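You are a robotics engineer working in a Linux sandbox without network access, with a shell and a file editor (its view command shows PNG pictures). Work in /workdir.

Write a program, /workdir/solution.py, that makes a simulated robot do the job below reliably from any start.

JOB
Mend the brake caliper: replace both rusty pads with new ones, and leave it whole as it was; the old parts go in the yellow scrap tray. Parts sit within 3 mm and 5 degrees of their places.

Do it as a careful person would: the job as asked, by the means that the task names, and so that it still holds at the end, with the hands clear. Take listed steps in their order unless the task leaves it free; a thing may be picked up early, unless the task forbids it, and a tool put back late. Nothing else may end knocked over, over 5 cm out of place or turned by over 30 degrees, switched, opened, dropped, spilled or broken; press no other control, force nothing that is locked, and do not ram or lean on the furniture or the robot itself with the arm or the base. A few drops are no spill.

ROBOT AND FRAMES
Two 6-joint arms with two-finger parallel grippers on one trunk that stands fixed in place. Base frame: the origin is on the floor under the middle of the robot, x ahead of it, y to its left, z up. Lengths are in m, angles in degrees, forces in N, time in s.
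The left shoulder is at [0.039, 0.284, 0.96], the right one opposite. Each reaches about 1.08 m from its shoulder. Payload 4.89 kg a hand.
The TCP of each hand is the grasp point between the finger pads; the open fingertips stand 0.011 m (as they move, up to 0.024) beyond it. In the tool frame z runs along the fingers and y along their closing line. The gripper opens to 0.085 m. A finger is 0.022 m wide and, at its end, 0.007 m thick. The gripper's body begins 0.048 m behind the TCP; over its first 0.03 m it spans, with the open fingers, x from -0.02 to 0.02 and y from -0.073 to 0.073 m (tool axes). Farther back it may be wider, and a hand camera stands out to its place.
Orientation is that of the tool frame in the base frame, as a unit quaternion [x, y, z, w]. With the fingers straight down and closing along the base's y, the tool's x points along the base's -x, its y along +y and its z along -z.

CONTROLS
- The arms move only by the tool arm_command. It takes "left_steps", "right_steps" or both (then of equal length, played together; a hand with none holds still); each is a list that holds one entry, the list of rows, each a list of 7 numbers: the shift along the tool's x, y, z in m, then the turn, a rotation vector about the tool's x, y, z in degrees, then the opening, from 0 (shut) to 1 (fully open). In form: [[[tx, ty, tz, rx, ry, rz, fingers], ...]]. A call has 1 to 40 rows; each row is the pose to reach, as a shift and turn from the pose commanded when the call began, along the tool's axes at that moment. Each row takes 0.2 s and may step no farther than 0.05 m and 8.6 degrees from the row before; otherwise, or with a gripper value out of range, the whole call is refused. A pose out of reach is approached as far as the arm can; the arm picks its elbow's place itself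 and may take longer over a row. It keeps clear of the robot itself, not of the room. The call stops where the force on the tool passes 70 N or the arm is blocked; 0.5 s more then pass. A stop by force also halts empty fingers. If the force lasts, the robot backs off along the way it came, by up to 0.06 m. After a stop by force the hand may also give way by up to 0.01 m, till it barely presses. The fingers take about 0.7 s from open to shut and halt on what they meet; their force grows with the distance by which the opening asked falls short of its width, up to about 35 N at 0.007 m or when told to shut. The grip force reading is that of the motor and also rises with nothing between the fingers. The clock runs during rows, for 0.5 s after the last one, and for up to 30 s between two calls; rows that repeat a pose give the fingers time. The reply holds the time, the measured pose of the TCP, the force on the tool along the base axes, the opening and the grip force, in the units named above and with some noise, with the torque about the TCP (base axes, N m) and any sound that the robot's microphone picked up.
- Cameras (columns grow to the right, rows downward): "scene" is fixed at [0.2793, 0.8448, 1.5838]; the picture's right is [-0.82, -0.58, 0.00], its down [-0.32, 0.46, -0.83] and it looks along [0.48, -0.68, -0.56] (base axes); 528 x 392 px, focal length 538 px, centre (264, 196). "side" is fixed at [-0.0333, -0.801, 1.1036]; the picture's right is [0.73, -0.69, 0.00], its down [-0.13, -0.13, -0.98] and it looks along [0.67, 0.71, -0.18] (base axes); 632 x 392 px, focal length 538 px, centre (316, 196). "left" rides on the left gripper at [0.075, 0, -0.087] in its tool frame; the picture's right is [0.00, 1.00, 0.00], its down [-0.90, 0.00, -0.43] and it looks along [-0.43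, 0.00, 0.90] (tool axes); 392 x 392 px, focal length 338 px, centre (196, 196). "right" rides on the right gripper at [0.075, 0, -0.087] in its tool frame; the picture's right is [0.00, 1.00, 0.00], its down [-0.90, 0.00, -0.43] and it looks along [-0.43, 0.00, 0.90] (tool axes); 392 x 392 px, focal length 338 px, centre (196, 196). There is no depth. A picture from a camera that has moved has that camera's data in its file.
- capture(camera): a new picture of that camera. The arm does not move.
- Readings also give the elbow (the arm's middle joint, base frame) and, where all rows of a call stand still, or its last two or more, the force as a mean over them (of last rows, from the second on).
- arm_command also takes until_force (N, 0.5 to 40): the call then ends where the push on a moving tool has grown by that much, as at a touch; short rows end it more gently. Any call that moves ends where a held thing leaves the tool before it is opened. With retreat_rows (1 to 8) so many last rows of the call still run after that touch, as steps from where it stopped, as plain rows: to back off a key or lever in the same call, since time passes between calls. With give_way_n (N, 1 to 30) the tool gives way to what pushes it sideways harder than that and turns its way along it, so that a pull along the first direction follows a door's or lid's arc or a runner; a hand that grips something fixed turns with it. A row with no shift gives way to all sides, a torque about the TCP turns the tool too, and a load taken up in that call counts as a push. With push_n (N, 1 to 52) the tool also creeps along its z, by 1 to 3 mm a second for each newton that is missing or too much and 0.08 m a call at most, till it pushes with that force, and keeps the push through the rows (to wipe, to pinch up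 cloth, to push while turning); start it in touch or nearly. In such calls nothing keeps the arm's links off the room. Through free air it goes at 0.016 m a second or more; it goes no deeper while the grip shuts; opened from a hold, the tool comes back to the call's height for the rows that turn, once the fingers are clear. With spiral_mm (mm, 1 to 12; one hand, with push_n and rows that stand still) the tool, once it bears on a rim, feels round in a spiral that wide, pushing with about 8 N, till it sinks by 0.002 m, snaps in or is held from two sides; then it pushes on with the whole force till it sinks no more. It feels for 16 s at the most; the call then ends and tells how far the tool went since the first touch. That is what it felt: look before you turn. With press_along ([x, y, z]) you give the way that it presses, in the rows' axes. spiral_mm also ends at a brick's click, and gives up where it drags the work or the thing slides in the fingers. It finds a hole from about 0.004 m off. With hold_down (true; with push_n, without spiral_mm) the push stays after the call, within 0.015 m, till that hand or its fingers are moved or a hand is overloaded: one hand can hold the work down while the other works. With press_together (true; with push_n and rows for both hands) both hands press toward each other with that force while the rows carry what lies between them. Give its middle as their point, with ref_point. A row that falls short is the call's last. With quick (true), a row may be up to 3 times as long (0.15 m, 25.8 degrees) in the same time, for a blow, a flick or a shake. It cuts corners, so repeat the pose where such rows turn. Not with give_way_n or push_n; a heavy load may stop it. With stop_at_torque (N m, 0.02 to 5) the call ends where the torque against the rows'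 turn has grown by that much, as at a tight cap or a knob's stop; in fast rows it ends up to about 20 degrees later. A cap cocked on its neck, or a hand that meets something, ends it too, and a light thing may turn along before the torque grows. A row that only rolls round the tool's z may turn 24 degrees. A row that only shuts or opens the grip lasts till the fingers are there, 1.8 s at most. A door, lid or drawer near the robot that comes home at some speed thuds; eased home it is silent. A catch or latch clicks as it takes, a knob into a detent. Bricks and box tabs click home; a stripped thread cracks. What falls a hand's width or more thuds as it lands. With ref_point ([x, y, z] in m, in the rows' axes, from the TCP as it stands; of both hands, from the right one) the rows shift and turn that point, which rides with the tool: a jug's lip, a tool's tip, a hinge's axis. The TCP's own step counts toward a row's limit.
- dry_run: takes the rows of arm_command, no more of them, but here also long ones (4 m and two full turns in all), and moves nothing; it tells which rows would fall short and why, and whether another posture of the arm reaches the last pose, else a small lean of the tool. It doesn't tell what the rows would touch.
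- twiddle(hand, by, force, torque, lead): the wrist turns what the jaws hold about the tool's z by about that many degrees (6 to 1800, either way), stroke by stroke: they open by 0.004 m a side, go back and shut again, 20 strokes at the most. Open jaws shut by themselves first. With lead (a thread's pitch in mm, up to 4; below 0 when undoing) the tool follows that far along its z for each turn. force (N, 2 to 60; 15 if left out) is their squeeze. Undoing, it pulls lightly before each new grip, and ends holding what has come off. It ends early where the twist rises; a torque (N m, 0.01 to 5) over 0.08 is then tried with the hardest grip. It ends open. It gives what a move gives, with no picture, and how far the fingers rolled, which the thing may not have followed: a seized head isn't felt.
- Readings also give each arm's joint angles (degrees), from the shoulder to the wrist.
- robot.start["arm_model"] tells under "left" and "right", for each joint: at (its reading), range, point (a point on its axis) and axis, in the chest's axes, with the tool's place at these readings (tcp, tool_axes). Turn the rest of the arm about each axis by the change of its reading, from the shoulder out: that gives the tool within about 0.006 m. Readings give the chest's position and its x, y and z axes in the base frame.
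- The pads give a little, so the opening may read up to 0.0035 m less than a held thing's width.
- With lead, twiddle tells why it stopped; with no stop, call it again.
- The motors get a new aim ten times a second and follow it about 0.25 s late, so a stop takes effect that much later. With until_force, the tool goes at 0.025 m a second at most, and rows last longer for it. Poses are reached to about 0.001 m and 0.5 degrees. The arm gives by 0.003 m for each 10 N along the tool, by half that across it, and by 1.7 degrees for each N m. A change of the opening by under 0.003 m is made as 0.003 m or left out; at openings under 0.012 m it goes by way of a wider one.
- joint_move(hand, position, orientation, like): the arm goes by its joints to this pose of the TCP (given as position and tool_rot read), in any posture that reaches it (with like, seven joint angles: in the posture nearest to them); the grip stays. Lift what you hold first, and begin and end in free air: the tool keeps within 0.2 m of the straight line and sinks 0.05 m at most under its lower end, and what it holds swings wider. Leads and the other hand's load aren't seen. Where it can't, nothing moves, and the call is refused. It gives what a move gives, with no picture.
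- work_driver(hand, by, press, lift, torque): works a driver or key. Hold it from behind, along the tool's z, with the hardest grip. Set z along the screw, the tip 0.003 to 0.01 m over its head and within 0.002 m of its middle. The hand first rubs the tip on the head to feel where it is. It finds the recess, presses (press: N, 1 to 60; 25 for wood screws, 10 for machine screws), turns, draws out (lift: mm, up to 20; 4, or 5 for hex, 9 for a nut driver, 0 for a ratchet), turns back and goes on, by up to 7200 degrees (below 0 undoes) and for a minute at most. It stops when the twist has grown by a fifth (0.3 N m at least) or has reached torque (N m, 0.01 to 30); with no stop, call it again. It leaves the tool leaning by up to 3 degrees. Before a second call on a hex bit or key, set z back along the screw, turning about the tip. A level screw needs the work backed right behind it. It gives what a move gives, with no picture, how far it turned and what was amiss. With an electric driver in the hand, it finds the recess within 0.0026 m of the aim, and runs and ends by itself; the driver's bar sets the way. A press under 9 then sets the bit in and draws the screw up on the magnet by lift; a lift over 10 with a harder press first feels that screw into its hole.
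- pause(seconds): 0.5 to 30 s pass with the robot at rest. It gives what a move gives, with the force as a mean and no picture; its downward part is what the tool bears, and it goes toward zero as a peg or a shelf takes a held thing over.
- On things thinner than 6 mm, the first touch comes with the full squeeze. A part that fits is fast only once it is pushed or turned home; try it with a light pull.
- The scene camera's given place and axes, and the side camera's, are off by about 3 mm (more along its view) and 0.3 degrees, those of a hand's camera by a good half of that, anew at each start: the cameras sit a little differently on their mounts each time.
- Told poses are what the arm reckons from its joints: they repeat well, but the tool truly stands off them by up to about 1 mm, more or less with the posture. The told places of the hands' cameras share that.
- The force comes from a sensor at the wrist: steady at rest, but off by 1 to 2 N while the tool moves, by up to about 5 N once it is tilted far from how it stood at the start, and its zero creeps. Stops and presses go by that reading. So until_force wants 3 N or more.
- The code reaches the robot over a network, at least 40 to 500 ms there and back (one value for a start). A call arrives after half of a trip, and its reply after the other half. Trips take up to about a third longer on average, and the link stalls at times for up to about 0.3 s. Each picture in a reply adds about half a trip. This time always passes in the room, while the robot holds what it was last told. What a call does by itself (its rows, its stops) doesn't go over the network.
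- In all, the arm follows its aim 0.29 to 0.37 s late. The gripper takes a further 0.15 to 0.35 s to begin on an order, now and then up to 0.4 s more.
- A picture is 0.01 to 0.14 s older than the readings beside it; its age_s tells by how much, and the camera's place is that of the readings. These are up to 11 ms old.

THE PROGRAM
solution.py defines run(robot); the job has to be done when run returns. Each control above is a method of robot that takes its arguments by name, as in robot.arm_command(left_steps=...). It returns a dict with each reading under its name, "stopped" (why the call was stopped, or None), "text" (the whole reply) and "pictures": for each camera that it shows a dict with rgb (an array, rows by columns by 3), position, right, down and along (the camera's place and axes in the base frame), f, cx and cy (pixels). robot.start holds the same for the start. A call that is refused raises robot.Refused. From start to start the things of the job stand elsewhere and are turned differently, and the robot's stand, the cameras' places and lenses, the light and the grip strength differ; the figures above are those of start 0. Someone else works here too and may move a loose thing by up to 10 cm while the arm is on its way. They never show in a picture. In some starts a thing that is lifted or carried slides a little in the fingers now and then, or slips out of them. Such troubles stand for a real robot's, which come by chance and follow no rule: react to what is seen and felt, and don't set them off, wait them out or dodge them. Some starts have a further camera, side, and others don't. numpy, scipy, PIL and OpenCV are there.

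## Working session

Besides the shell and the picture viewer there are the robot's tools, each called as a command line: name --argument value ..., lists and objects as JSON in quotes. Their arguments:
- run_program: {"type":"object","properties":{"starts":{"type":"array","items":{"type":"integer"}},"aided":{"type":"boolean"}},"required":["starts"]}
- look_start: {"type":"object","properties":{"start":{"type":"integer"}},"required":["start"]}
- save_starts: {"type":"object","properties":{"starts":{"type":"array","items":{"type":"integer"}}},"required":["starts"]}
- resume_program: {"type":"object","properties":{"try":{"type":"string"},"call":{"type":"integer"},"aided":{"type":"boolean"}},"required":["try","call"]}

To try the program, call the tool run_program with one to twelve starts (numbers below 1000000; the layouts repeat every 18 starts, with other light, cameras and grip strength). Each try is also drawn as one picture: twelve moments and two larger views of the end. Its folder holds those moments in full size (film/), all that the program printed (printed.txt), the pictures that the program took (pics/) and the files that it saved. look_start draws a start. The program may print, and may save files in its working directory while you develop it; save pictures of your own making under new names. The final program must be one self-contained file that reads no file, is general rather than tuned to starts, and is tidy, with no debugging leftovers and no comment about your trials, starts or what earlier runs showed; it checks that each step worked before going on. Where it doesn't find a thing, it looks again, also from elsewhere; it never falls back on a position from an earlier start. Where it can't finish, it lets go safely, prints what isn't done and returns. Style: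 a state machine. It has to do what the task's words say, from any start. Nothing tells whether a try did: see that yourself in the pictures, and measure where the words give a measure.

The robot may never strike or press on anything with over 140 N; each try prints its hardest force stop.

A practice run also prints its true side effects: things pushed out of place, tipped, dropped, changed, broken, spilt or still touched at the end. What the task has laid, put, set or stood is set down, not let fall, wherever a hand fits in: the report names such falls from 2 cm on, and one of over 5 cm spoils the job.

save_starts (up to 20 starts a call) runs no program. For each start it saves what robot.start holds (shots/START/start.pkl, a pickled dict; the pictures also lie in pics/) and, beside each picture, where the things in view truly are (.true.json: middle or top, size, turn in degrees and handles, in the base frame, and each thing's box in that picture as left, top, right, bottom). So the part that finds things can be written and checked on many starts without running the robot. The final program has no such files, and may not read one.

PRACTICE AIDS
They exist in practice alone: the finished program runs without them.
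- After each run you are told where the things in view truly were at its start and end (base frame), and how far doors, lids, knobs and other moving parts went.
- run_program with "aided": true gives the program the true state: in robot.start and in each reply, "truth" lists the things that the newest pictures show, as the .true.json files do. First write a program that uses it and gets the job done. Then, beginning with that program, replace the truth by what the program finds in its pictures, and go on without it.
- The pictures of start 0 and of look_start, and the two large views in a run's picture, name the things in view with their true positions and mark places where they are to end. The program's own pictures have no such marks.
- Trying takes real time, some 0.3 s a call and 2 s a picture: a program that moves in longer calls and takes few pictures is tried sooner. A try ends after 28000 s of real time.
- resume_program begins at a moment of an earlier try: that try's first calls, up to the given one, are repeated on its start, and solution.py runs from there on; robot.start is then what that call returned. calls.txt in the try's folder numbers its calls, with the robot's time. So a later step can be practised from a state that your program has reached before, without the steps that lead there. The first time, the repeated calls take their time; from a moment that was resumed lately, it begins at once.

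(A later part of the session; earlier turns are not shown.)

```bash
        step = 25 if load else 45
        poses = route([hand.pose, *np.repeat(path, 2, axis=0)], step, 7)
        free = max((k + 1 for k, pose in enumerate(poses) if self.planner.height(pose, gap, load) > 0.12), default=0)
        stopped = free and self.move(hand, *poses[:free], step=step, settle=1, opening=opening)
        if not stopped and poses[free:]:
            stopped = self.move(hand, *poses[free:], step=10, settle=1, opening=opening, until_force=10)
        if stopped:
            self.move(hand, raised(hand.pose, 30))
            raise Setback("the arm met something on its way")

    def park(self, hand):
        if apart(hand.pose, hand.home)[0] > 30 and hand is not self.holder and not self.world.load(hand):
            self.travel(hand, hand.home)

    def look_around(self, hand, vantages):
        """Pictures of the table. A hand with a load stays over it."""
        planner, other, views = self.planner, self.planner.other(hand), []
        if self.world.load(hand):
            self.travel(hand, planner.within_reach(hand, raised(hand.pose, max(0, 1000 - hand.pose[2, 3] / MM))))
            return [self.eyes.look(hand)]
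        self.park(other)
        for ahead, inwards, up, swing, tilt in vantages:
            goal = upright(hand.base + (ahead, -inwards * hand.side, up), -swing * hand.side) @ turn(Y, -tilt) @ FINGERS_DOWN
            if planner.room(hand, goal, WIDEST, rival=planner.arm_balls(other, other.pose, other.gap)) > 15:
                self.travel(hand, goal)
                if hand.opening < WIDEST - 1:
                    self.move(hand, opening=WIDEST, settle=1)
                views.append(self.eyes.look(hand))
        return views

    def sight(self, hand, part):
        """Measure a resting part, and the caliper if it sits in that, from close by."""
        view = self.eyes.look(hand)
        if part.host is self.world.caliper and not self.eyes.measure(part.host, view):
            raise Setback("the caliper isn't where it was")
        if not self.eyes.measure(part, view):
            part.lose()
            raise Setback(f"the {part.name} isn't where it should be")

    @staticmethod
    def aim(part, grip, way):
        """The tool pose, in a part's frame, for a grip that is rolled as a way is."""
        return frame(axes=(inverse(part.pose) @ way.poses[0])[:3, :3]) @ grip

    def approach(self, hand, part, grip, way):
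        """Go to a part and measure it. For a pin in the caliper, the other hand holds that down."""
        self.park(self.planner.other(hand))
        self.travel(hand, backed(part.pose @ self.aim(part, grip, way)), part.opening)
        if isinstance(part, Pin) and part.host is self.world.caliper and not self.holder:
            self.watch_caliper(hand)
            self.hold_caliper(hand, way.poses @ grip)
        way.aim = self.aim(part, grip, way)
        self.sight(hand, part)

    def take(self, hand, part, grip, way):
        tool = part.pose @ way.aim
        if self.move(hand, tool @ shift(z=-14), tool, step=5, settle=1, until_force=8):
            self.move(hand, hand.pose @ shift(z=-0.5), settle=0)
        reached = apart(hand.pose, tool)[0] < 3.5
        if reached:
            self.move(hand, opening=0)
        if not reached or abs(hand.gap - part.width) > 4:
            self.move(hand, opening=part.opening, settle=1)
            self.move(hand, backed(hand.pose))
            part.lose()
            raise Setback(f"the fingers missed the {part.name}")
        part.host, part.offset = hand, inverse(grip)

    def pick(self, part, targets, any_grip=False):
        """Take a resting part and lift it clear. True if the grip suits one of the targets, False if only a berth."""
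        planner, host = self.planner, part.host
        firm, sources = FIRM_GRIPS[type(part)], planner.ways_up(part, part.pose)
        every = firm + ROUGH_GRIPS[type(part)]
        direct = planner.transfer(part, firm, sources, targets) or any_grip and planner.transfer(part, every, sources, targets)
        hand, grip, way, _ = direct or self.choose(part, every, sources, planner.berths(part))
        self.approach(hand, part, grip, way)
        self.take(hand, part, grip, way)
        start = hand.pose
        if self.move(hand, moved(start, (way.poses[1] - way.poses[0])[:3, 3]), step=5, settle=0, until_force=15):
            self.move(hand, start, step=5, until_force=10)
            self.release(hand, part, part.pose, host)
            raise Setback(f"the {part.name} doesn't come up")
        return bool(direct)

    def bring(self, part, targets):
        """Carry a part till it hovers, measured in the fingers, at a place that is measured too. None if the grip suits none."""
        hand = part.host
        self.park(self.planner.other(hand))
        for tried in range(4):
            ways = targets(part)
            for way in ways:
                distance, angle = apart(way.poses[-1], part.pose)
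                way.cost += tried and min(3, distance / 30 + angle / 10)
            _, way = self.planner.best_way(hand, part, inverse(part.offset), ways, needed=-1.5)
            if not way:
                return None
            distance, angle = apart(way.poses[-1], part.pose)
            if tried and distance < 8 and angle < 5:
                return way
            self.travel(hand, way.poses[-1] @ inverse(part.offset))
            view = self.eyes.look(hand)
            if way.host and not self.eyes.measure(way.host, view):
                raise Setback(f"the {way.host.name} isn't where it was")
        raise Setback(f"the {part.name} doesn't come to rest before its place")

    def release(self, hand, part, pose, host):
        part.put(pose, host)
        self.move(hand, opening=part.opening, settle=1)
        self.move(hand, hand.pose @ shift(z=-14), backed(hand.pose, 36), step=12)

    def put_down(self, hand):
        """Lower a hand's load onto whatever is under it, and let go."""
        load = self.world.load(hand)
        if load:
            self.move(hand, raised(hand.pose, -self.planner.height(hand.pose, hand.gap, load) / MM - 3), step=8, until_force=5)
            self.release(hand, load, load.pose, None)
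            load.lose()

    def hold_caliper(self, worker, tools):
        """Press the caliper down with the other hand, clear of a worker that has it in view and will go through `tools`."""
        hand, caliper = self.planner.other(worker), self.world.caliper
        tool = self.planner.hold(hand, worker, [*tools, worker.pose], Pin.opening)
        if tool is None:
            raise Setback("the other hand can't reach the caliper")
        tool = inverse(caliper.pose) @ tool
        self.travel(hand, raised(caliper.pose @ tool, 35), 0)
        self.watch_caliper(worker)
        self.holder = hand
        self.move(hand, raised(caliper.pose @ tool, 18), step=12, settle=0)
        if not self.move(hand, raised(caliper.pose @ tool, -10), step=4, until_force=5) or apart(hand.pose, caliper.pose @ tool)[0] > 7:
            raise Setback("the holding hand missed the caliper")
        self.move(hand, settle=10, push_n=30, hold_down=True, press_along=[float(v) for v in -hand.pose[2, :3]])
        self.watch_caliper(worker)

    def watch_caliper(self, hand):
        if not self.eyes.measure(self.world.caliper, self.eyes.look(hand)):
            raise Setback("the caliper isn't where it was")

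    def let_go_of_caliper(self):
        hand, self.holder = self.holder, None
        if hand:
            self.move(hand, raised(hand.pose, 45), step=12)
            self.park(hand)


def run(robot):
    Job(robot).run()
EOF
python3 - <<'EOF'
s=open('/workdir/dev/src/80_job.py').read()
# approach returns the aim; take uses it
s=s.replace('''    @staticmethod
    def aim(part, grip, way):
        """The tool pose, in a part's frame, for a grip that is rolled as a way is."""
        return frame(axes=(inverse(part.pose) @ way.poses[0])[:3, :3]) @ grip

''','')
s=s.replace('''        """Go to a part and measure it. For a pin in the caliper, the other hand holds that down."""
        self.park(self.planner.other(hand))
        self.travel(hand, backed(part.pose @ self.aim(part, grip, way)), part.opening)
''','''        """Go to a part, measure it and return the tool's pose to grip it. For a pin in the caliper, the other hand holds that."""
        aim = frame(axes=(inverse(part.pose) @ way.poses[0])[:3, :3]) @ grip
        self.park(self.planner.other(hand))
        self.travel(hand, backed(part.pose @ aim), part.opening)
''')
s=s.replace('''        way.aim = self.aim(part, grip, way)
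        self.sight(hand, part)
''','''        self.sight(hand, part)
        return part.pose @ aim
''')
s=s.replace("        tool = part.pose @ way.aim\n","        tool = self.approach(hand, part, grip, way)\n")
s=s.replace("        self.approach(hand, pin, grip, way)\n        self.take(","        self.take(").replace("        self.approach(hand, part, grip, way)\n        self.take(","        self.take(")
open('/workdir/dev/src/80_job.py','w').write(s)
EOF
cat > dev/debug.py <<'EOF'


# ======== development only
import pickle, time as _time, traceback, builtins as _b, zlib
np.set_printoptions(precision=1, suppress=True, linewidth=220)
DROPS = 0.0
_S = dict(truth=None, job=None, n=0, snaps=[], log=[], q=0, pose=None, left={}, seen={})
_LOG = open("log.txt", "w")
def _p(*a): _b.print(*a, file=_LOG, flush=True)
def _snap():
    j = _S["job"]
    return dict(n=_S["n"], things=[(t.name, "table" if t.host is j.world.table else getattr(t.host, "name", None), t.offset) for t in j.world.fixtures + j.world.parts], hands=[(h.name, h.base, h.home, h.pose, h.gap) for h in j.hands])
def print(*a):
    _b.print(f"#{_S['n']}", *a); _p("!!", f"#{_S['n']}", *a)
    if _S["job"]: _S["snaps"].append(_snap())
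_NAMES = {"caliper": "red caliper", "tray": "yellow scrap tray", "pin": "pad pin", "rusty pad": "rusty pad", "new pad": "new blue pad", "leaflet": "brake pad leaflet"}
def _err(th):
    T = [t for t in _S["truth"] or [] if t["name"] == _NAMES.get(th.name) and "centre" in t]
    if not T or not th.known: return ""
    pose = th.pose
    c = apply(pose, np.array({"caliper": (0, 0, 44.5), "tray": (0, 0, 14), "pin": (46, 0, 0), "rusty pad": (1.5, 0, 41), "new pad": (5, 0, 41), "leaflet": (0, 0, 133)}[th.name]) * MM)
    t = min(T, key=lambda t: np.linalg.norm(t["centre"] - c))
    return f"err {pose[:3, :3].T @ (c - t['centre']) / MM} yaw {heading(pose[:, 0]):.1f}/{(t['yaw'] + 270) % 360 - 180:.0f} tilt {angle_between(pose[:3, 2], Z):.1f}/{t.get('tilt')}"
class _Spy:
    def __init__(s, r): s.r, s.start, s.Refused = r, r.start, r.Refused
    def __getattr__(s, k):
        def f(**kw):
            o = getattr(s.r, k)(**kw); _S["n"] += 1
            if o.get("truth"):
                _S["truth"] = o["truth"]; _S["seen"][_S["n"]] = o["truth"]
            if k == "arm_command":
                h = "left" if "left_steps" in kw else "right"; opt = {a: b for a, b in kw.items() if "steps" not in a and a != "press_along"}
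                if opt or o["stopped"] or "short" in o["text"]:
                    _p(f"  #{_S['n']} {o['time_s']:.0f}s {h[0]} {opt} F{np.array(o[h + '_wrist_force'])} gap {o[h + '_finger_gap'] * 1e3:.1f} {str(o['stopped'] or '')[:70]}" + (o["text"][:300] if "short" in o["text"] else ""))
            return o
        return f
def _wrap(cls, name, after, before=None):
    old = getattr(cls, name)
    def new(self, *a, **k):
        if before: before(self, *a, **k)
        r = old(self, *a, **k); after(self, r, *a, **k); return r
    new.__name__ = name; setattr(cls, name, new)
def _bf(self, r, *a, **k): _S["q"] = max(_S["q"], r[0])
_wrap(Eyes, "best_fit", _bf); _wrap(Eyes, "stray_pin", _bf)
_cl = climb
def climb(*a):
    r = _cl(*a); _S["climb"] = r[0][0]; return r
def _pack(v):
    if not hasattr(v, "packed"): v.packed = (v.rgb.clip(0, 255).astype(np.uint8), v.pose, [([(s.colour, s.points, s.exact) for s in b.solids], b.pose) for b in v.robot])
    return v.packed
def _before(self, th, *a): _S.update(q=0, climb=0, before=_snap(), t0=_time.process_time())
def _keep(tag, th, views):
    w = _S["job"].world
    _S["log"].append(dict(n=_S["n"], tag=tag, k=(w.fixtures + w.parts).index(th), q=_S["q"], pose=th.pose if th.known else None, before=_S["before"], views=[_pack(v) for v in views]))
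def _m(verb):
    def f(self, r, th, views):
        host = "table" if th.host is self.world.table else getattr(th.host, "name", None)
        _p(f" #{_S['n']} {verb} {th.name} q{_S['q']:.2f}" + (f" c{_S['climb']:.2f}" if _S["climb"] else "") + f" {'' if r else 'FAILED '}{_err(th)}" + (f" in {host} {th.offset[:3, 3] / MM} {rotation_vector(th.offset)}" if th.known and th not in self.world.fixtures else "") + (f" {_time.process_time() - _S['t0']:.0f}s" if verb == "seek" else ""))
        _keep(verb + " " + th.name, th, views if isinstance(views, list) else [views])
    return f
for _n, _v in (("measure", "see"), ("locate", "find"), ("seek", "seek")): _wrap(Eyes, _n, _m(_v), _before)
def _mh(self, r, th, hand, view):
    g = inverse(th.offset) @ shift(z=24.2)
    _p(f" #{_S['n']} hand {th.name} q{_S['q']:.2f} {'' if r else 'FAILED '}tip {g[:3, 3] / MM} t{np.degrees(np.arccos(-g[2, 2])):.1f} {_err(th)}"); _keep("hand " + th.name, th, [view])
_wrap(Eyes, "measure_in_hand", _mh, _before)
_rand = np.random.default_rng(0)
def _tk(self, r, hand, part, grip, way):
    g = grip @ shift(z=24.2); _p(f" took {part.name} {hand.name} tip {g[:3, 3] / MM} t{np.degrees(np.arccos(-g[2, 2])):.0f} cam {grip[:3, 0]} gap {hand.gap:.1f}")
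    count = _S.setdefault("dropped", {}).get(part, 0)
    _S["left"][part] = _rand.uniform(20, 520) + (100 if isinstance(part, Pin) and way.host else 0) if _rand.random() < DROPS and not count else np.inf
_wrap(Job, "take", _tk)
_wrap(Job, "next_state", lambda self, r, *a: _p(f"== #{_S['n']} {r.__name__} cpu {_time.process_time():.0f}"))
_wrap(Job, "release", lambda *a: 0, lambda self, hand, part, pose, host: _p(f"   release at {(inverse(pose) @ part.pose)[:3, 3] / MM}"))
def _init(self, r, robot):
    global _rand, MOST_SETBACKS
    _S.update(job=self); _rand = np.random.default_rng(zlib.crc32(robot.start["pictures"]["scene"]["rgb"].tobytes()))
    if DROPS: MOST_SETBACKS = 12
_wrap(Job, "__init__", _init)
_mv = Job.move
def _move(self, hand, *waypoints, **options):
    load = self.world.load(hand)
    if load and waypoints and _S["left"].get(load, np.inf) < np.inf:
        poses, last = route([hand.pose, *waypoints], 10, 5), hand.pose
        for k, pose in enumerate(poses):
            _S["left"][load] -= apart(last, pose)[0]; last = pose
            if _S["left"][load] < 0:
                _S["left"][load] = np.inf; _S["dropped"][load] = 1
                if hand.move(*poses[:k + 1], **options): break
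                _b.print(f"#{_S['n']} (let fall)"); _p(f" #{_S['n']} DROP at {load.place / MM}")
                hand.move(opening=load.width + 12, settle=3); hand.move(opening=0)
                if hand.gap < 3: return _mv(self, hand)
                return _mv(self, hand, *poses[k:], **options)
    return _mv(self, hand, *waypoints, **options)
Job.move = _move
_run = run
def run(robot):
    t0 = _time.process_time()
    try: _run(_Spy(robot))
    except Exception: print(traceback.format_exc()[-900:])
    _p("cpu", round(_time.process_time() - t0)); pickle.dump(dict(log=_S["log"], snaps=_S["snaps"], truth=_S["seen"]), open("log.pkl", "wb"))
EOF
python3 - <<'EOF'
s=open('/workdir/dev/common.py').read()
s=s[:s.index("class FakeHand")]+'''class FakeHand:
    def __init__(s,n,base,home,pose,gap): s.name,s.base,s.home,s.pose,s.gap=n,base,home,pose,gap; s.side=np.sign(base[1])
_C={}
def runlog(d):
    if d not in _C: _C[d]=pickle.load(open(f'/workdir/runs/{d}/log.pkl','rb'))
    return _C[d]
def unsnap(sn):
    w=World(); H=[FakeHand(*h) for h in sn['hands']]; by={x.name:x for x in w.fixtures+H}; by['table']=w.table
    for t,(n,host,off) in zip(w.fixtures+w.parts,sn['things']): t.host,t.offset=by.get(host),off
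    return w,H
def loadsnap(d,k=0):
    w,H=unsnap(runlog(d)['snaps'][k]); return w,H,Planner(w,H)
def unview(v):
    rgb,p,rob=v; return View(dict(rgb=rgb,f=338.,cx=196,cy=196),p,[Body([Solid(c,P/MM,e) for c,P,e in so],bp) for so,bp in rob])
def replay(e):
    w,H=unsnap(e['before']); V=[unview(v) for v in e['views']]
    if e['tag'].startswith('hand'): V[0].robot=V[0].robot[:2]
    return Eyes(w,H),(w.fixtures+w.parts)[e['k']],V
def entry(d,n,tag): return [e for e in runlog(d)['log'] if e['n']==n and tag in e['tag']][-1]
'''
open('/workdir/dev/common.py','w').write(s)
s=open('/workdir/dev/tplan.py').read()
s=s.replace("loadsrc('10_','20_','30_','40_','45_','50_','60_')","loadsrc()").replace("pin_grips()","FIRM_GRIPS[Pin]").replace("pad_grips()","FIRM_GRIPS[Pad]")
s=s.replace("pin.put(t.poses[0],t.host)","pin.put(t.poses[0] if t.host else w.flat(pin,t.poses[0]),t.host or w.table)")
s=s.replace("    print(i,' | '","""    for pin in w.pins:
        pl=P.transfer(pin,FIRM_GRIPS[Pin],P.ways_up(pin,pin.pose),P.pin_seats(pin)); L.append(desc(pl))
        if pl:
            h,g,s,t=pl; pin.host,pin.offset=h,inverse(g); L[-1]+=' hold '+str(P.hold(P.other(h),h,t.poses@g,28) is not None); pin.put(levelled(t.poses[0])@shift(12),w.caliper)
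    print(i,' | '""").replace("s.poses+t.poses","[*s.poses,*t.poses]")
open('/workdir/dev/tplan.py','w').write(s)
EOF
bash dev/build.sh; python3 dev/tplan.py 0 4 10 13 | cut -c1-420
```

```text
1744 solution.py
0 r t30 c0.0/0.0 r0.627 d-7 hold [ 5. 50. 73.] t28 | r t30 c0.0/0.0 r0.629 d-7 hold [ 2. 49. 73.] t28 | r t28 c0.0/0.4 r0.755 | r t28 c0.0/0.4 r0.731 | r t42 c0.0/0.0 r0.775 | r t28 c0.0/0.0 r0.753 | r t30 c0.0/0.0 r0.615 hold True | r t30 c0.0/0.0 r0.616 hold True 9s
4 r t30 c0.0/4.1 r0.753 d-7 hold [ 4. 50. 73.] t28 | r t30 c0.0/4.4 r0.714 d-7 hold [ 1. 48. 71.] t15 | r t42 c0.0/0.4 r0.739 | r t42 c0.0/0.4 r0.776 | r t42 c0.0/0.0 r0.772 | r t28 c0.0/0.0 r0.777 | r t20 c0.0/0.0 r0.750 hold True | r t25 c0.0/0.0 r0.762 hold True 11s
10 r t30 c0.0/0.0 r0.621 d-7 hold [ 6. 52. 75.] t46 | r t30 c0.0/0.0 r0.632 d-7 hold [-8. 51. 73.] t54 | r t28 c0.0/0.4 r0.689 | r t28 c0.0/0.4 r0.762 | r t28 c0.0/0.0 r0.743 | r t28 c0.0/0.0 r0.685 | r t30 c0.0/0.0 r0.609 hold True | r t30 c0.0/0.0 r0.621 hold True 4s
13 r t30 c1.4/4.0 r0.793 d-5 hold [-6. 50. 73.] t28 | r t30 c0.6/4.2 r0.776 d-7 hold [-6. 50. 73.] t28 | l t20 c0.0/0.8 r0.741 | l t20 c0.0/0.8 r0.762 | l t12 c0.0/0.0 r0.734 | l t20 c0.0/0.0 r0.741 | r t20 c0.0/0.6 r0.763 hold True | r t20 c0.0/1.4 r0.777 hold True 9s
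```

```bash
cd /workdir; ls; ls dev dev/src runs; wc -l dev/src/* solution.py
```

```text
dev
pics
runs
shots
solution.py
start0
dev:
build.sh
calx.pkl
common.py
debug.py
e1.py
e2.py
e3.py
e4.py
e5.py
fitcal.py
fitfing.py
fitfing2.py
fitpad.py
fitrest.py
found.pkl
fr.py
inhand.pkl
lg.sh
lib0.py
mont.py
reach.py
rect.py
sheet.py
sheet_left0.png
sheet_left1.png
sheet_right0.png
sheet_right1.png
sheet_scene0.png
sheet_scene1.png
sheet_side0.png
sheet_side1.png
src
src_v1
t.py
tcol.py
tfind.py
tplan.py
tpoint.py
v.png
v1.png

dev/src:
10_geometry.py
20_models.py
30_vision.py
35_search.py
40_robot.py
45_hand.py
50_world.py
60_plan.py
70_eyes.py
80_job.py

runs:
002_start0
003_start0
004_start0
005_start0
006_start18
006_start19
006_start20
006_start21
006_start22
006_start23
006_start24
006_start25
006_start26
006_start27
006_start28
006_start29
007_start31
007_start32
007_start33
007_start40
007_start49
008_start0
009_start1
009_start2
009_start3
009_start4
009_start5
009_start6
009_start7
009_start8
010_start10
010_start11
010_start12
010_start13
010_start14
010_start15
010_start16
010_start17
010_start22
010_start3
010_start5
010_start9
   184 dev/src/10_geometry.py
    62 dev/src/20_models.py
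   199 dev/src/30_vision.py
   154 dev/src/35_search.py
    69 dev/src/40_robot.py
    52 dev/src/45_hand.py
   131 dev/src/50_world.py
   283 dev/src/60_plan.py
   141 dev/src/70_eyes.py
   369 dev/src/80_job.py
  1744 solution.py
  3388 total
```

```bash
cd /workdir; cat dev/src/00* dev/src/10* dev/src/20* 2>/dev/null
```

```text
"""Change both pads of a brake caliper with a two-armed robot."""
import contextlib
import functools
import itertools

import cv2
import numpy as np
from scipy.sparse.csgraph import dijkstra
from scipy.spatial import ConvexHull
from scipy.spatial.distance import cdist
from scipy.spatial.transform import Rotation

MM = 1e-3
X, Y, Z = np.eye(3)
HANDS = ("right", "left")


# ---------------------------------------------------------------- poses (4 x 4, metres, degrees)

def unit(v):
    v = np.asarray(v, float)
    return v / (np.linalg.norm(v, axis=-1, keepdims=True) + 1e-12)


def frame(place=(0, 0, 0), axes=None):
    pose = np.eye(4)
    pose[:3, 3] = place
    if axes is not None:
        pose[:3, :3] = axes
    return pose


def shift(x=0.0, y=0.0, z=0.0):
    """A shift given in millimetres."""
    return frame(np.array([x, y, z]) * MM)


def turn(axis, degrees):
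    return frame(axes=cv2.Rodrigues(unit(axis) * np.radians(degrees))[0])


def inverse(pose):
    return frame(-pose[:3, :3].T @ pose[:3, 3], pose[:3, :3].T)


def apply(pose, points):
    return np.asarray(points) @ pose[:3, :3].T + pose[:3, 3]


def moved(pose, by):
    return frame(pose[:3, 3] + by, pose[:3, :3])


def raised(pose, mm):
    return moved(pose, Z * mm * MM)


def heading(v):
    return np.degrees(np.arctan2(v[1], v[0]))


def upright(place, yaw):
    return frame(place) @ turn(Z, yaw)


def levelled(pose):
    """A pose rolled about its x till its y is level."""
    across = unit(np.cross(Z, pose[:3, 0]))
    return frame(pose[:3, 3], np.column_stack([pose[:3, 0], across, np.cross(pose[:3, 0], across)]))


def rotation_vector(pose):
    return Rotation.from_matrix(pose[:3, :3]).as_rotvec(degrees=True)


def angle_between(a, b):
    return np.degrees(np.arccos(np.clip(unit(a) @ unit(b), -1, 1)))


def apart(a, b):
    """Distance (mm) and angle (degrees) between two poses."""
    return np.linalg.norm(a[:3, 3] - b[:3, 3]) / MM, np.linalg.norm(rotation_vector(inverse(a) @ b))


def route(waypoints, mm, degrees):
    """Poses along straight lines between waypoints, at most so far apart. The first is left out."""
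    poses = []
    for a, b in zip(waypoints, waypoints[1:]):
        distance, angle = apart(a, b)
        count = int(max(distance / mm, angle / degrees)) + 1
        twist = rotation_vector(inverse(a) @ b)
        for share in np.arange(1, count + 1) / count:
            poses.append(moved(a, share * (b - a)[:3, 3]) @ turn(twist, share * angle))
    return poses


# ---------------------------------------------------------------- shapes (given in millimetres)

class Solid:
    """A convex piece of one colour. Pieces that are not `exact` hide things but give no outline."""

    def __init__(self, colour, points, exact=True):
        points = np.asarray(points, float) * MM
        hull = ConvexHull(points)
        self.colour, self.exact = colour, exact
        self.points = points[hull.vertices]
        self.planes = hull.equations[np.unique(hull.equations.round(6), axis=0, return_index=True)[1]]
        self.low, self.high = self.points.min(0), self.points.max(0)
        self.centre = (self.low + self.high) / 2
        self.radius = np.linalg.norm(self.points - self.centre, axis=1).max()


def box(colour, xs, ys, zs, rounding=0.0, exact=True):
    low, high = np.sort(np.array([xs, ys, zs], float)).T
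    signs = np.array(list(itertools.product((-1, 1), repeat=3)))
    corners = (low + high) / 2 + signs * ((high - low) / 2 - rounding)
    octant = unit([d for d in itertools.product((0, 1), repeat=3) if any(d)]) * rounding * 1.03
    return Solid(colour, (corners[:, None] + signs[:, None] * np.minimum(octant, rounding)).reshape(-1, 3), exact)


def lathe(colour, profile, y=0.0, z=0.0, sides=20, exact=True):
    """A round piece along x, from (x, radius) pairs."""
    angles = np.arange(sides) * 2 * np.pi / sides
    return Solid(colour, [(x, y + r * np.cos(a), z + r * np.sin(a)) for x, r in profile for a in angles], exact)


def plate(colour, xs, half_outline, y=0.0, exact=True):
    """A flat piece across x, mirrored about y, from (half width, z) pairs."""
    return Solid(colour, [(x, y + s * w, z) for x in xs for s in (-1, 1) for w, z in half_outline], exact)


class Body:
    """Solids at a pose."""

    def __init__(self, solids, pose):
        self.solids, self.pose = solids, pose

    def at(self, pose):
        return Body(self.solids, pose)

    @property
    def place(self):
        return self.pose[:3, 3]


def cast(bodies, origin, rays):
    """Depth, in ray lengths, and colour of what each ray meets first."""
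    depth, colour = np.full(len(rays), np.inf), np.full(len(rays), "", "U8")
    lengths = np.linalg.norm(rays, axis=1)
    for body in bodies:
        start, ways = apply(inverse(body.pose), origin), rays @ body.pose[:3, :3]
        for solid in body.solids:
            to = solid.centre - start
            reach = to @ to - solid.radius ** 2
            near = np.flatnonzero(ways @ to > np.sqrt(reach) * lengths) if reach > 0 else np.arange(len(rays))
            if not len(near):
                continue
            slope = ways[near] @ solid.planes[:, :3].T
            slope[slope == 0] = 1e-12
            t = -(solid.planes[:, :3] @ start + solid.planes[:, 3]) / slope
            enter, leave = np.where(slope < 0, t, -np.inf).max(1), np.where(slope > 0, t, np.inf).min(1)
            hit = (enter < leave) & (enter > 0) & (enter < depth[near])
            depth[near[hit]], colour[near[hit]] = enter[hit], solid.colour
    return depth, colour


def clearance(balls, bodies, horizon=0.03):
    """The least gap between balls (x, y, z, radius) and bodies, `horizon` at the most."""
    least = horizon
    for body in bodies:
        low, high = np.array([s.low for s in body.solids]), np.array([s.high for s in body.solids])
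        centres, radii = apply(inverse(body.pose), balls[:, :3]), balls[:, 3]
        near = np.maximum(low.min(0) - centres, centres - high.max(0)).max(1) - radii < least
        if not near.any():
            continue
        centres, radii = centres[near], radii[near]
        outside = np.maximum(low[:, None] - centres, centres - high[:, None])
        gaps = np.linalg.norm(np.maximum(outside, 0), axis=2) + np.minimum(outside.max(2), 0) - radii
        for solid, gap in zip(body.solids, gaps):
            close = gap < least
            if close.any():
                faces = (centres[close] @ solid.planes[:, :3].T + solid.planes[:, 3]).max(1) - radii[close]
                least = min(least, np.maximum(gap[close], faces).min())
    return least


# ---------------------------------------------------------------- the things of the job (millimetres)

SIDES = (-1, 1)

# Caliper: the pins go in along x, z is up from the table.
CALIPER = [
    box("steel", (-75, 75), (-95, 95), (0, 9), exact=False),
    box("red", (-46, 46), (-70, 70), (22, 26), 1.9),
    box("pocket", (-31, 31), (-46, 46), (9, 26.5), exact=False),
    box("steel", (-10.5, 10.5), (-36, 36), (26, 65), exact=False),
    box("brass", (18, 27), (-61, -52), (66, 86), exact=False),
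    *[box("red", (30 * s, 52 * s), (-62, 62), (25, 68), 4.5) for s in SIDES],
    *[box("red", (-40, 40), (45 * s, 70 * s), (25, 68), 4.5) for s in SIDES],
    *[box("red", (-18, 18), (37 * s, 46 * s), (26, 65), exact=False) for s in SIDES],
    *[lathe("red", [(45 * s, 20), (54.7 * s, 20), (59.7 * s, 16.7)], 24 * t, 46.7, 24) for s in SIDES for t in SIDES],
    *[box("red", (31 * s, 43 * s), (26 * t - 9, 26 * t + 9), (60, 89), 1.5) for s in SIDES for t in SIDES],
]
PIN_SEATS = [shift(-53, 26 * s, 80) for s in SIDES]
PAD_SEATS = [shift(24, 0, 26) @ turn(Z, 180), shift(-24, 0, 26)]

# Pin: from the middle of its head, x towards its point.
PIN = [lathe("brass", [(-10, 5.9), (-9, 6.8), (9, 6.8), (10, 5.9)]), lathe("steel", [(10, 2.5), (97, 2.5), (102, 0.6)], sides=8)]
PIN_LYING = shift(z=7.4) @ turn(Y, 2.9)


def pad_solids(colour, lining):
    """A pad from the middle of its plate's foot: x towards the lining, z towards the tab."""
    return [plate(colour, (-2.2, 2.2), [(40.2, 0.6), (43, 3), (43, 46.3)]),
            plate(colour, (-2.2, 2.2), [(12, 40), (12, 79.3), (9.3, 82)]),
            *[plate(colour, (-2.2, 2.2), [(8.1, 40), (8.1, 63)], 26.2 * s) for s in SIDES],
            box("lining", (2.2, 2.2 + lining), (-36.4, 36.4), (1.5, 42.1))]


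NEW_PAD, OLD_PAD = pad_solids("blue", 10), pad_solids("rust", 3)

RACK = [box("wood", (-57, 57), (-58, 58), (0, 6)), box("wood", (-22, 22), (-58, 58), (0, 24.5)),
        *[box("wood", (42 * s, 57 * s), (-58, 58), (0, 24.5)) for s in SIDES],
        *[box("wood", (-57, 57), (45 * s, 58 * s), (0, 24.5)) for s in SIDES]]
RACK_SEATS = [shift(37, 0, 6) @ turn(Z, 180), shift(-37, 0, 6)]

REST = [box("wood", (-50, 50), (-40, 40), (0, 4)),
        box("wood", (-19.8, -13.3), (-40, 40), (0, 22)), box("wood", (33.4, 40), (-40, 40), (0, 22))]
REST_SEATS = [shift(-32.5, 20 * s, 21.5) for s in SIDES]

TRAY = [box("yellow", (-55, 55), (-118, 118), (0, 4)),
        *[Solid("yellow", [(x * s, y * t, z) for t in SIDES for x, y, z in
                           ((52, 116, 0), (55, 116, 0), (58, 122, 28), (62.5, 120, 28))]) for s in SIDES],
        *[Solid("yellow", [(x * t, y * s, z) for t in SIDES for x, y, z in
                           ((52, 115, 0), (52, 118, 0), (60, 121, 28), (58, 125.5, 28))]) for s in SIDES]]


def sheet(colour, ys, ups, lift=0):
    """A patch on the leaflet, a leaning card that faces -x."""
    return Solid(colour, [(0.448 * up - 97 - lift + x, y, 0.894 * up) for x in (0, 2) for y in ys for up in ups], False)


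LEAFLET = [sheet("paper", (-210, 210), (0, 297)), box("paper", (-95, 97), (-210, 210), (0, 4), exact=False),
           sheet("red", (80, 157), (180, 206), 1), sheet("red", (37, 143), (60, 86), 1),
           sheet("red", (-83, -63), (40, 106), 1), sheet("red", (-157, -137), (40, 106), 1)]
TABLE = [box("table", (-2000, 2000), (-2000, 2000), (-60, 0), exact=False)]
```

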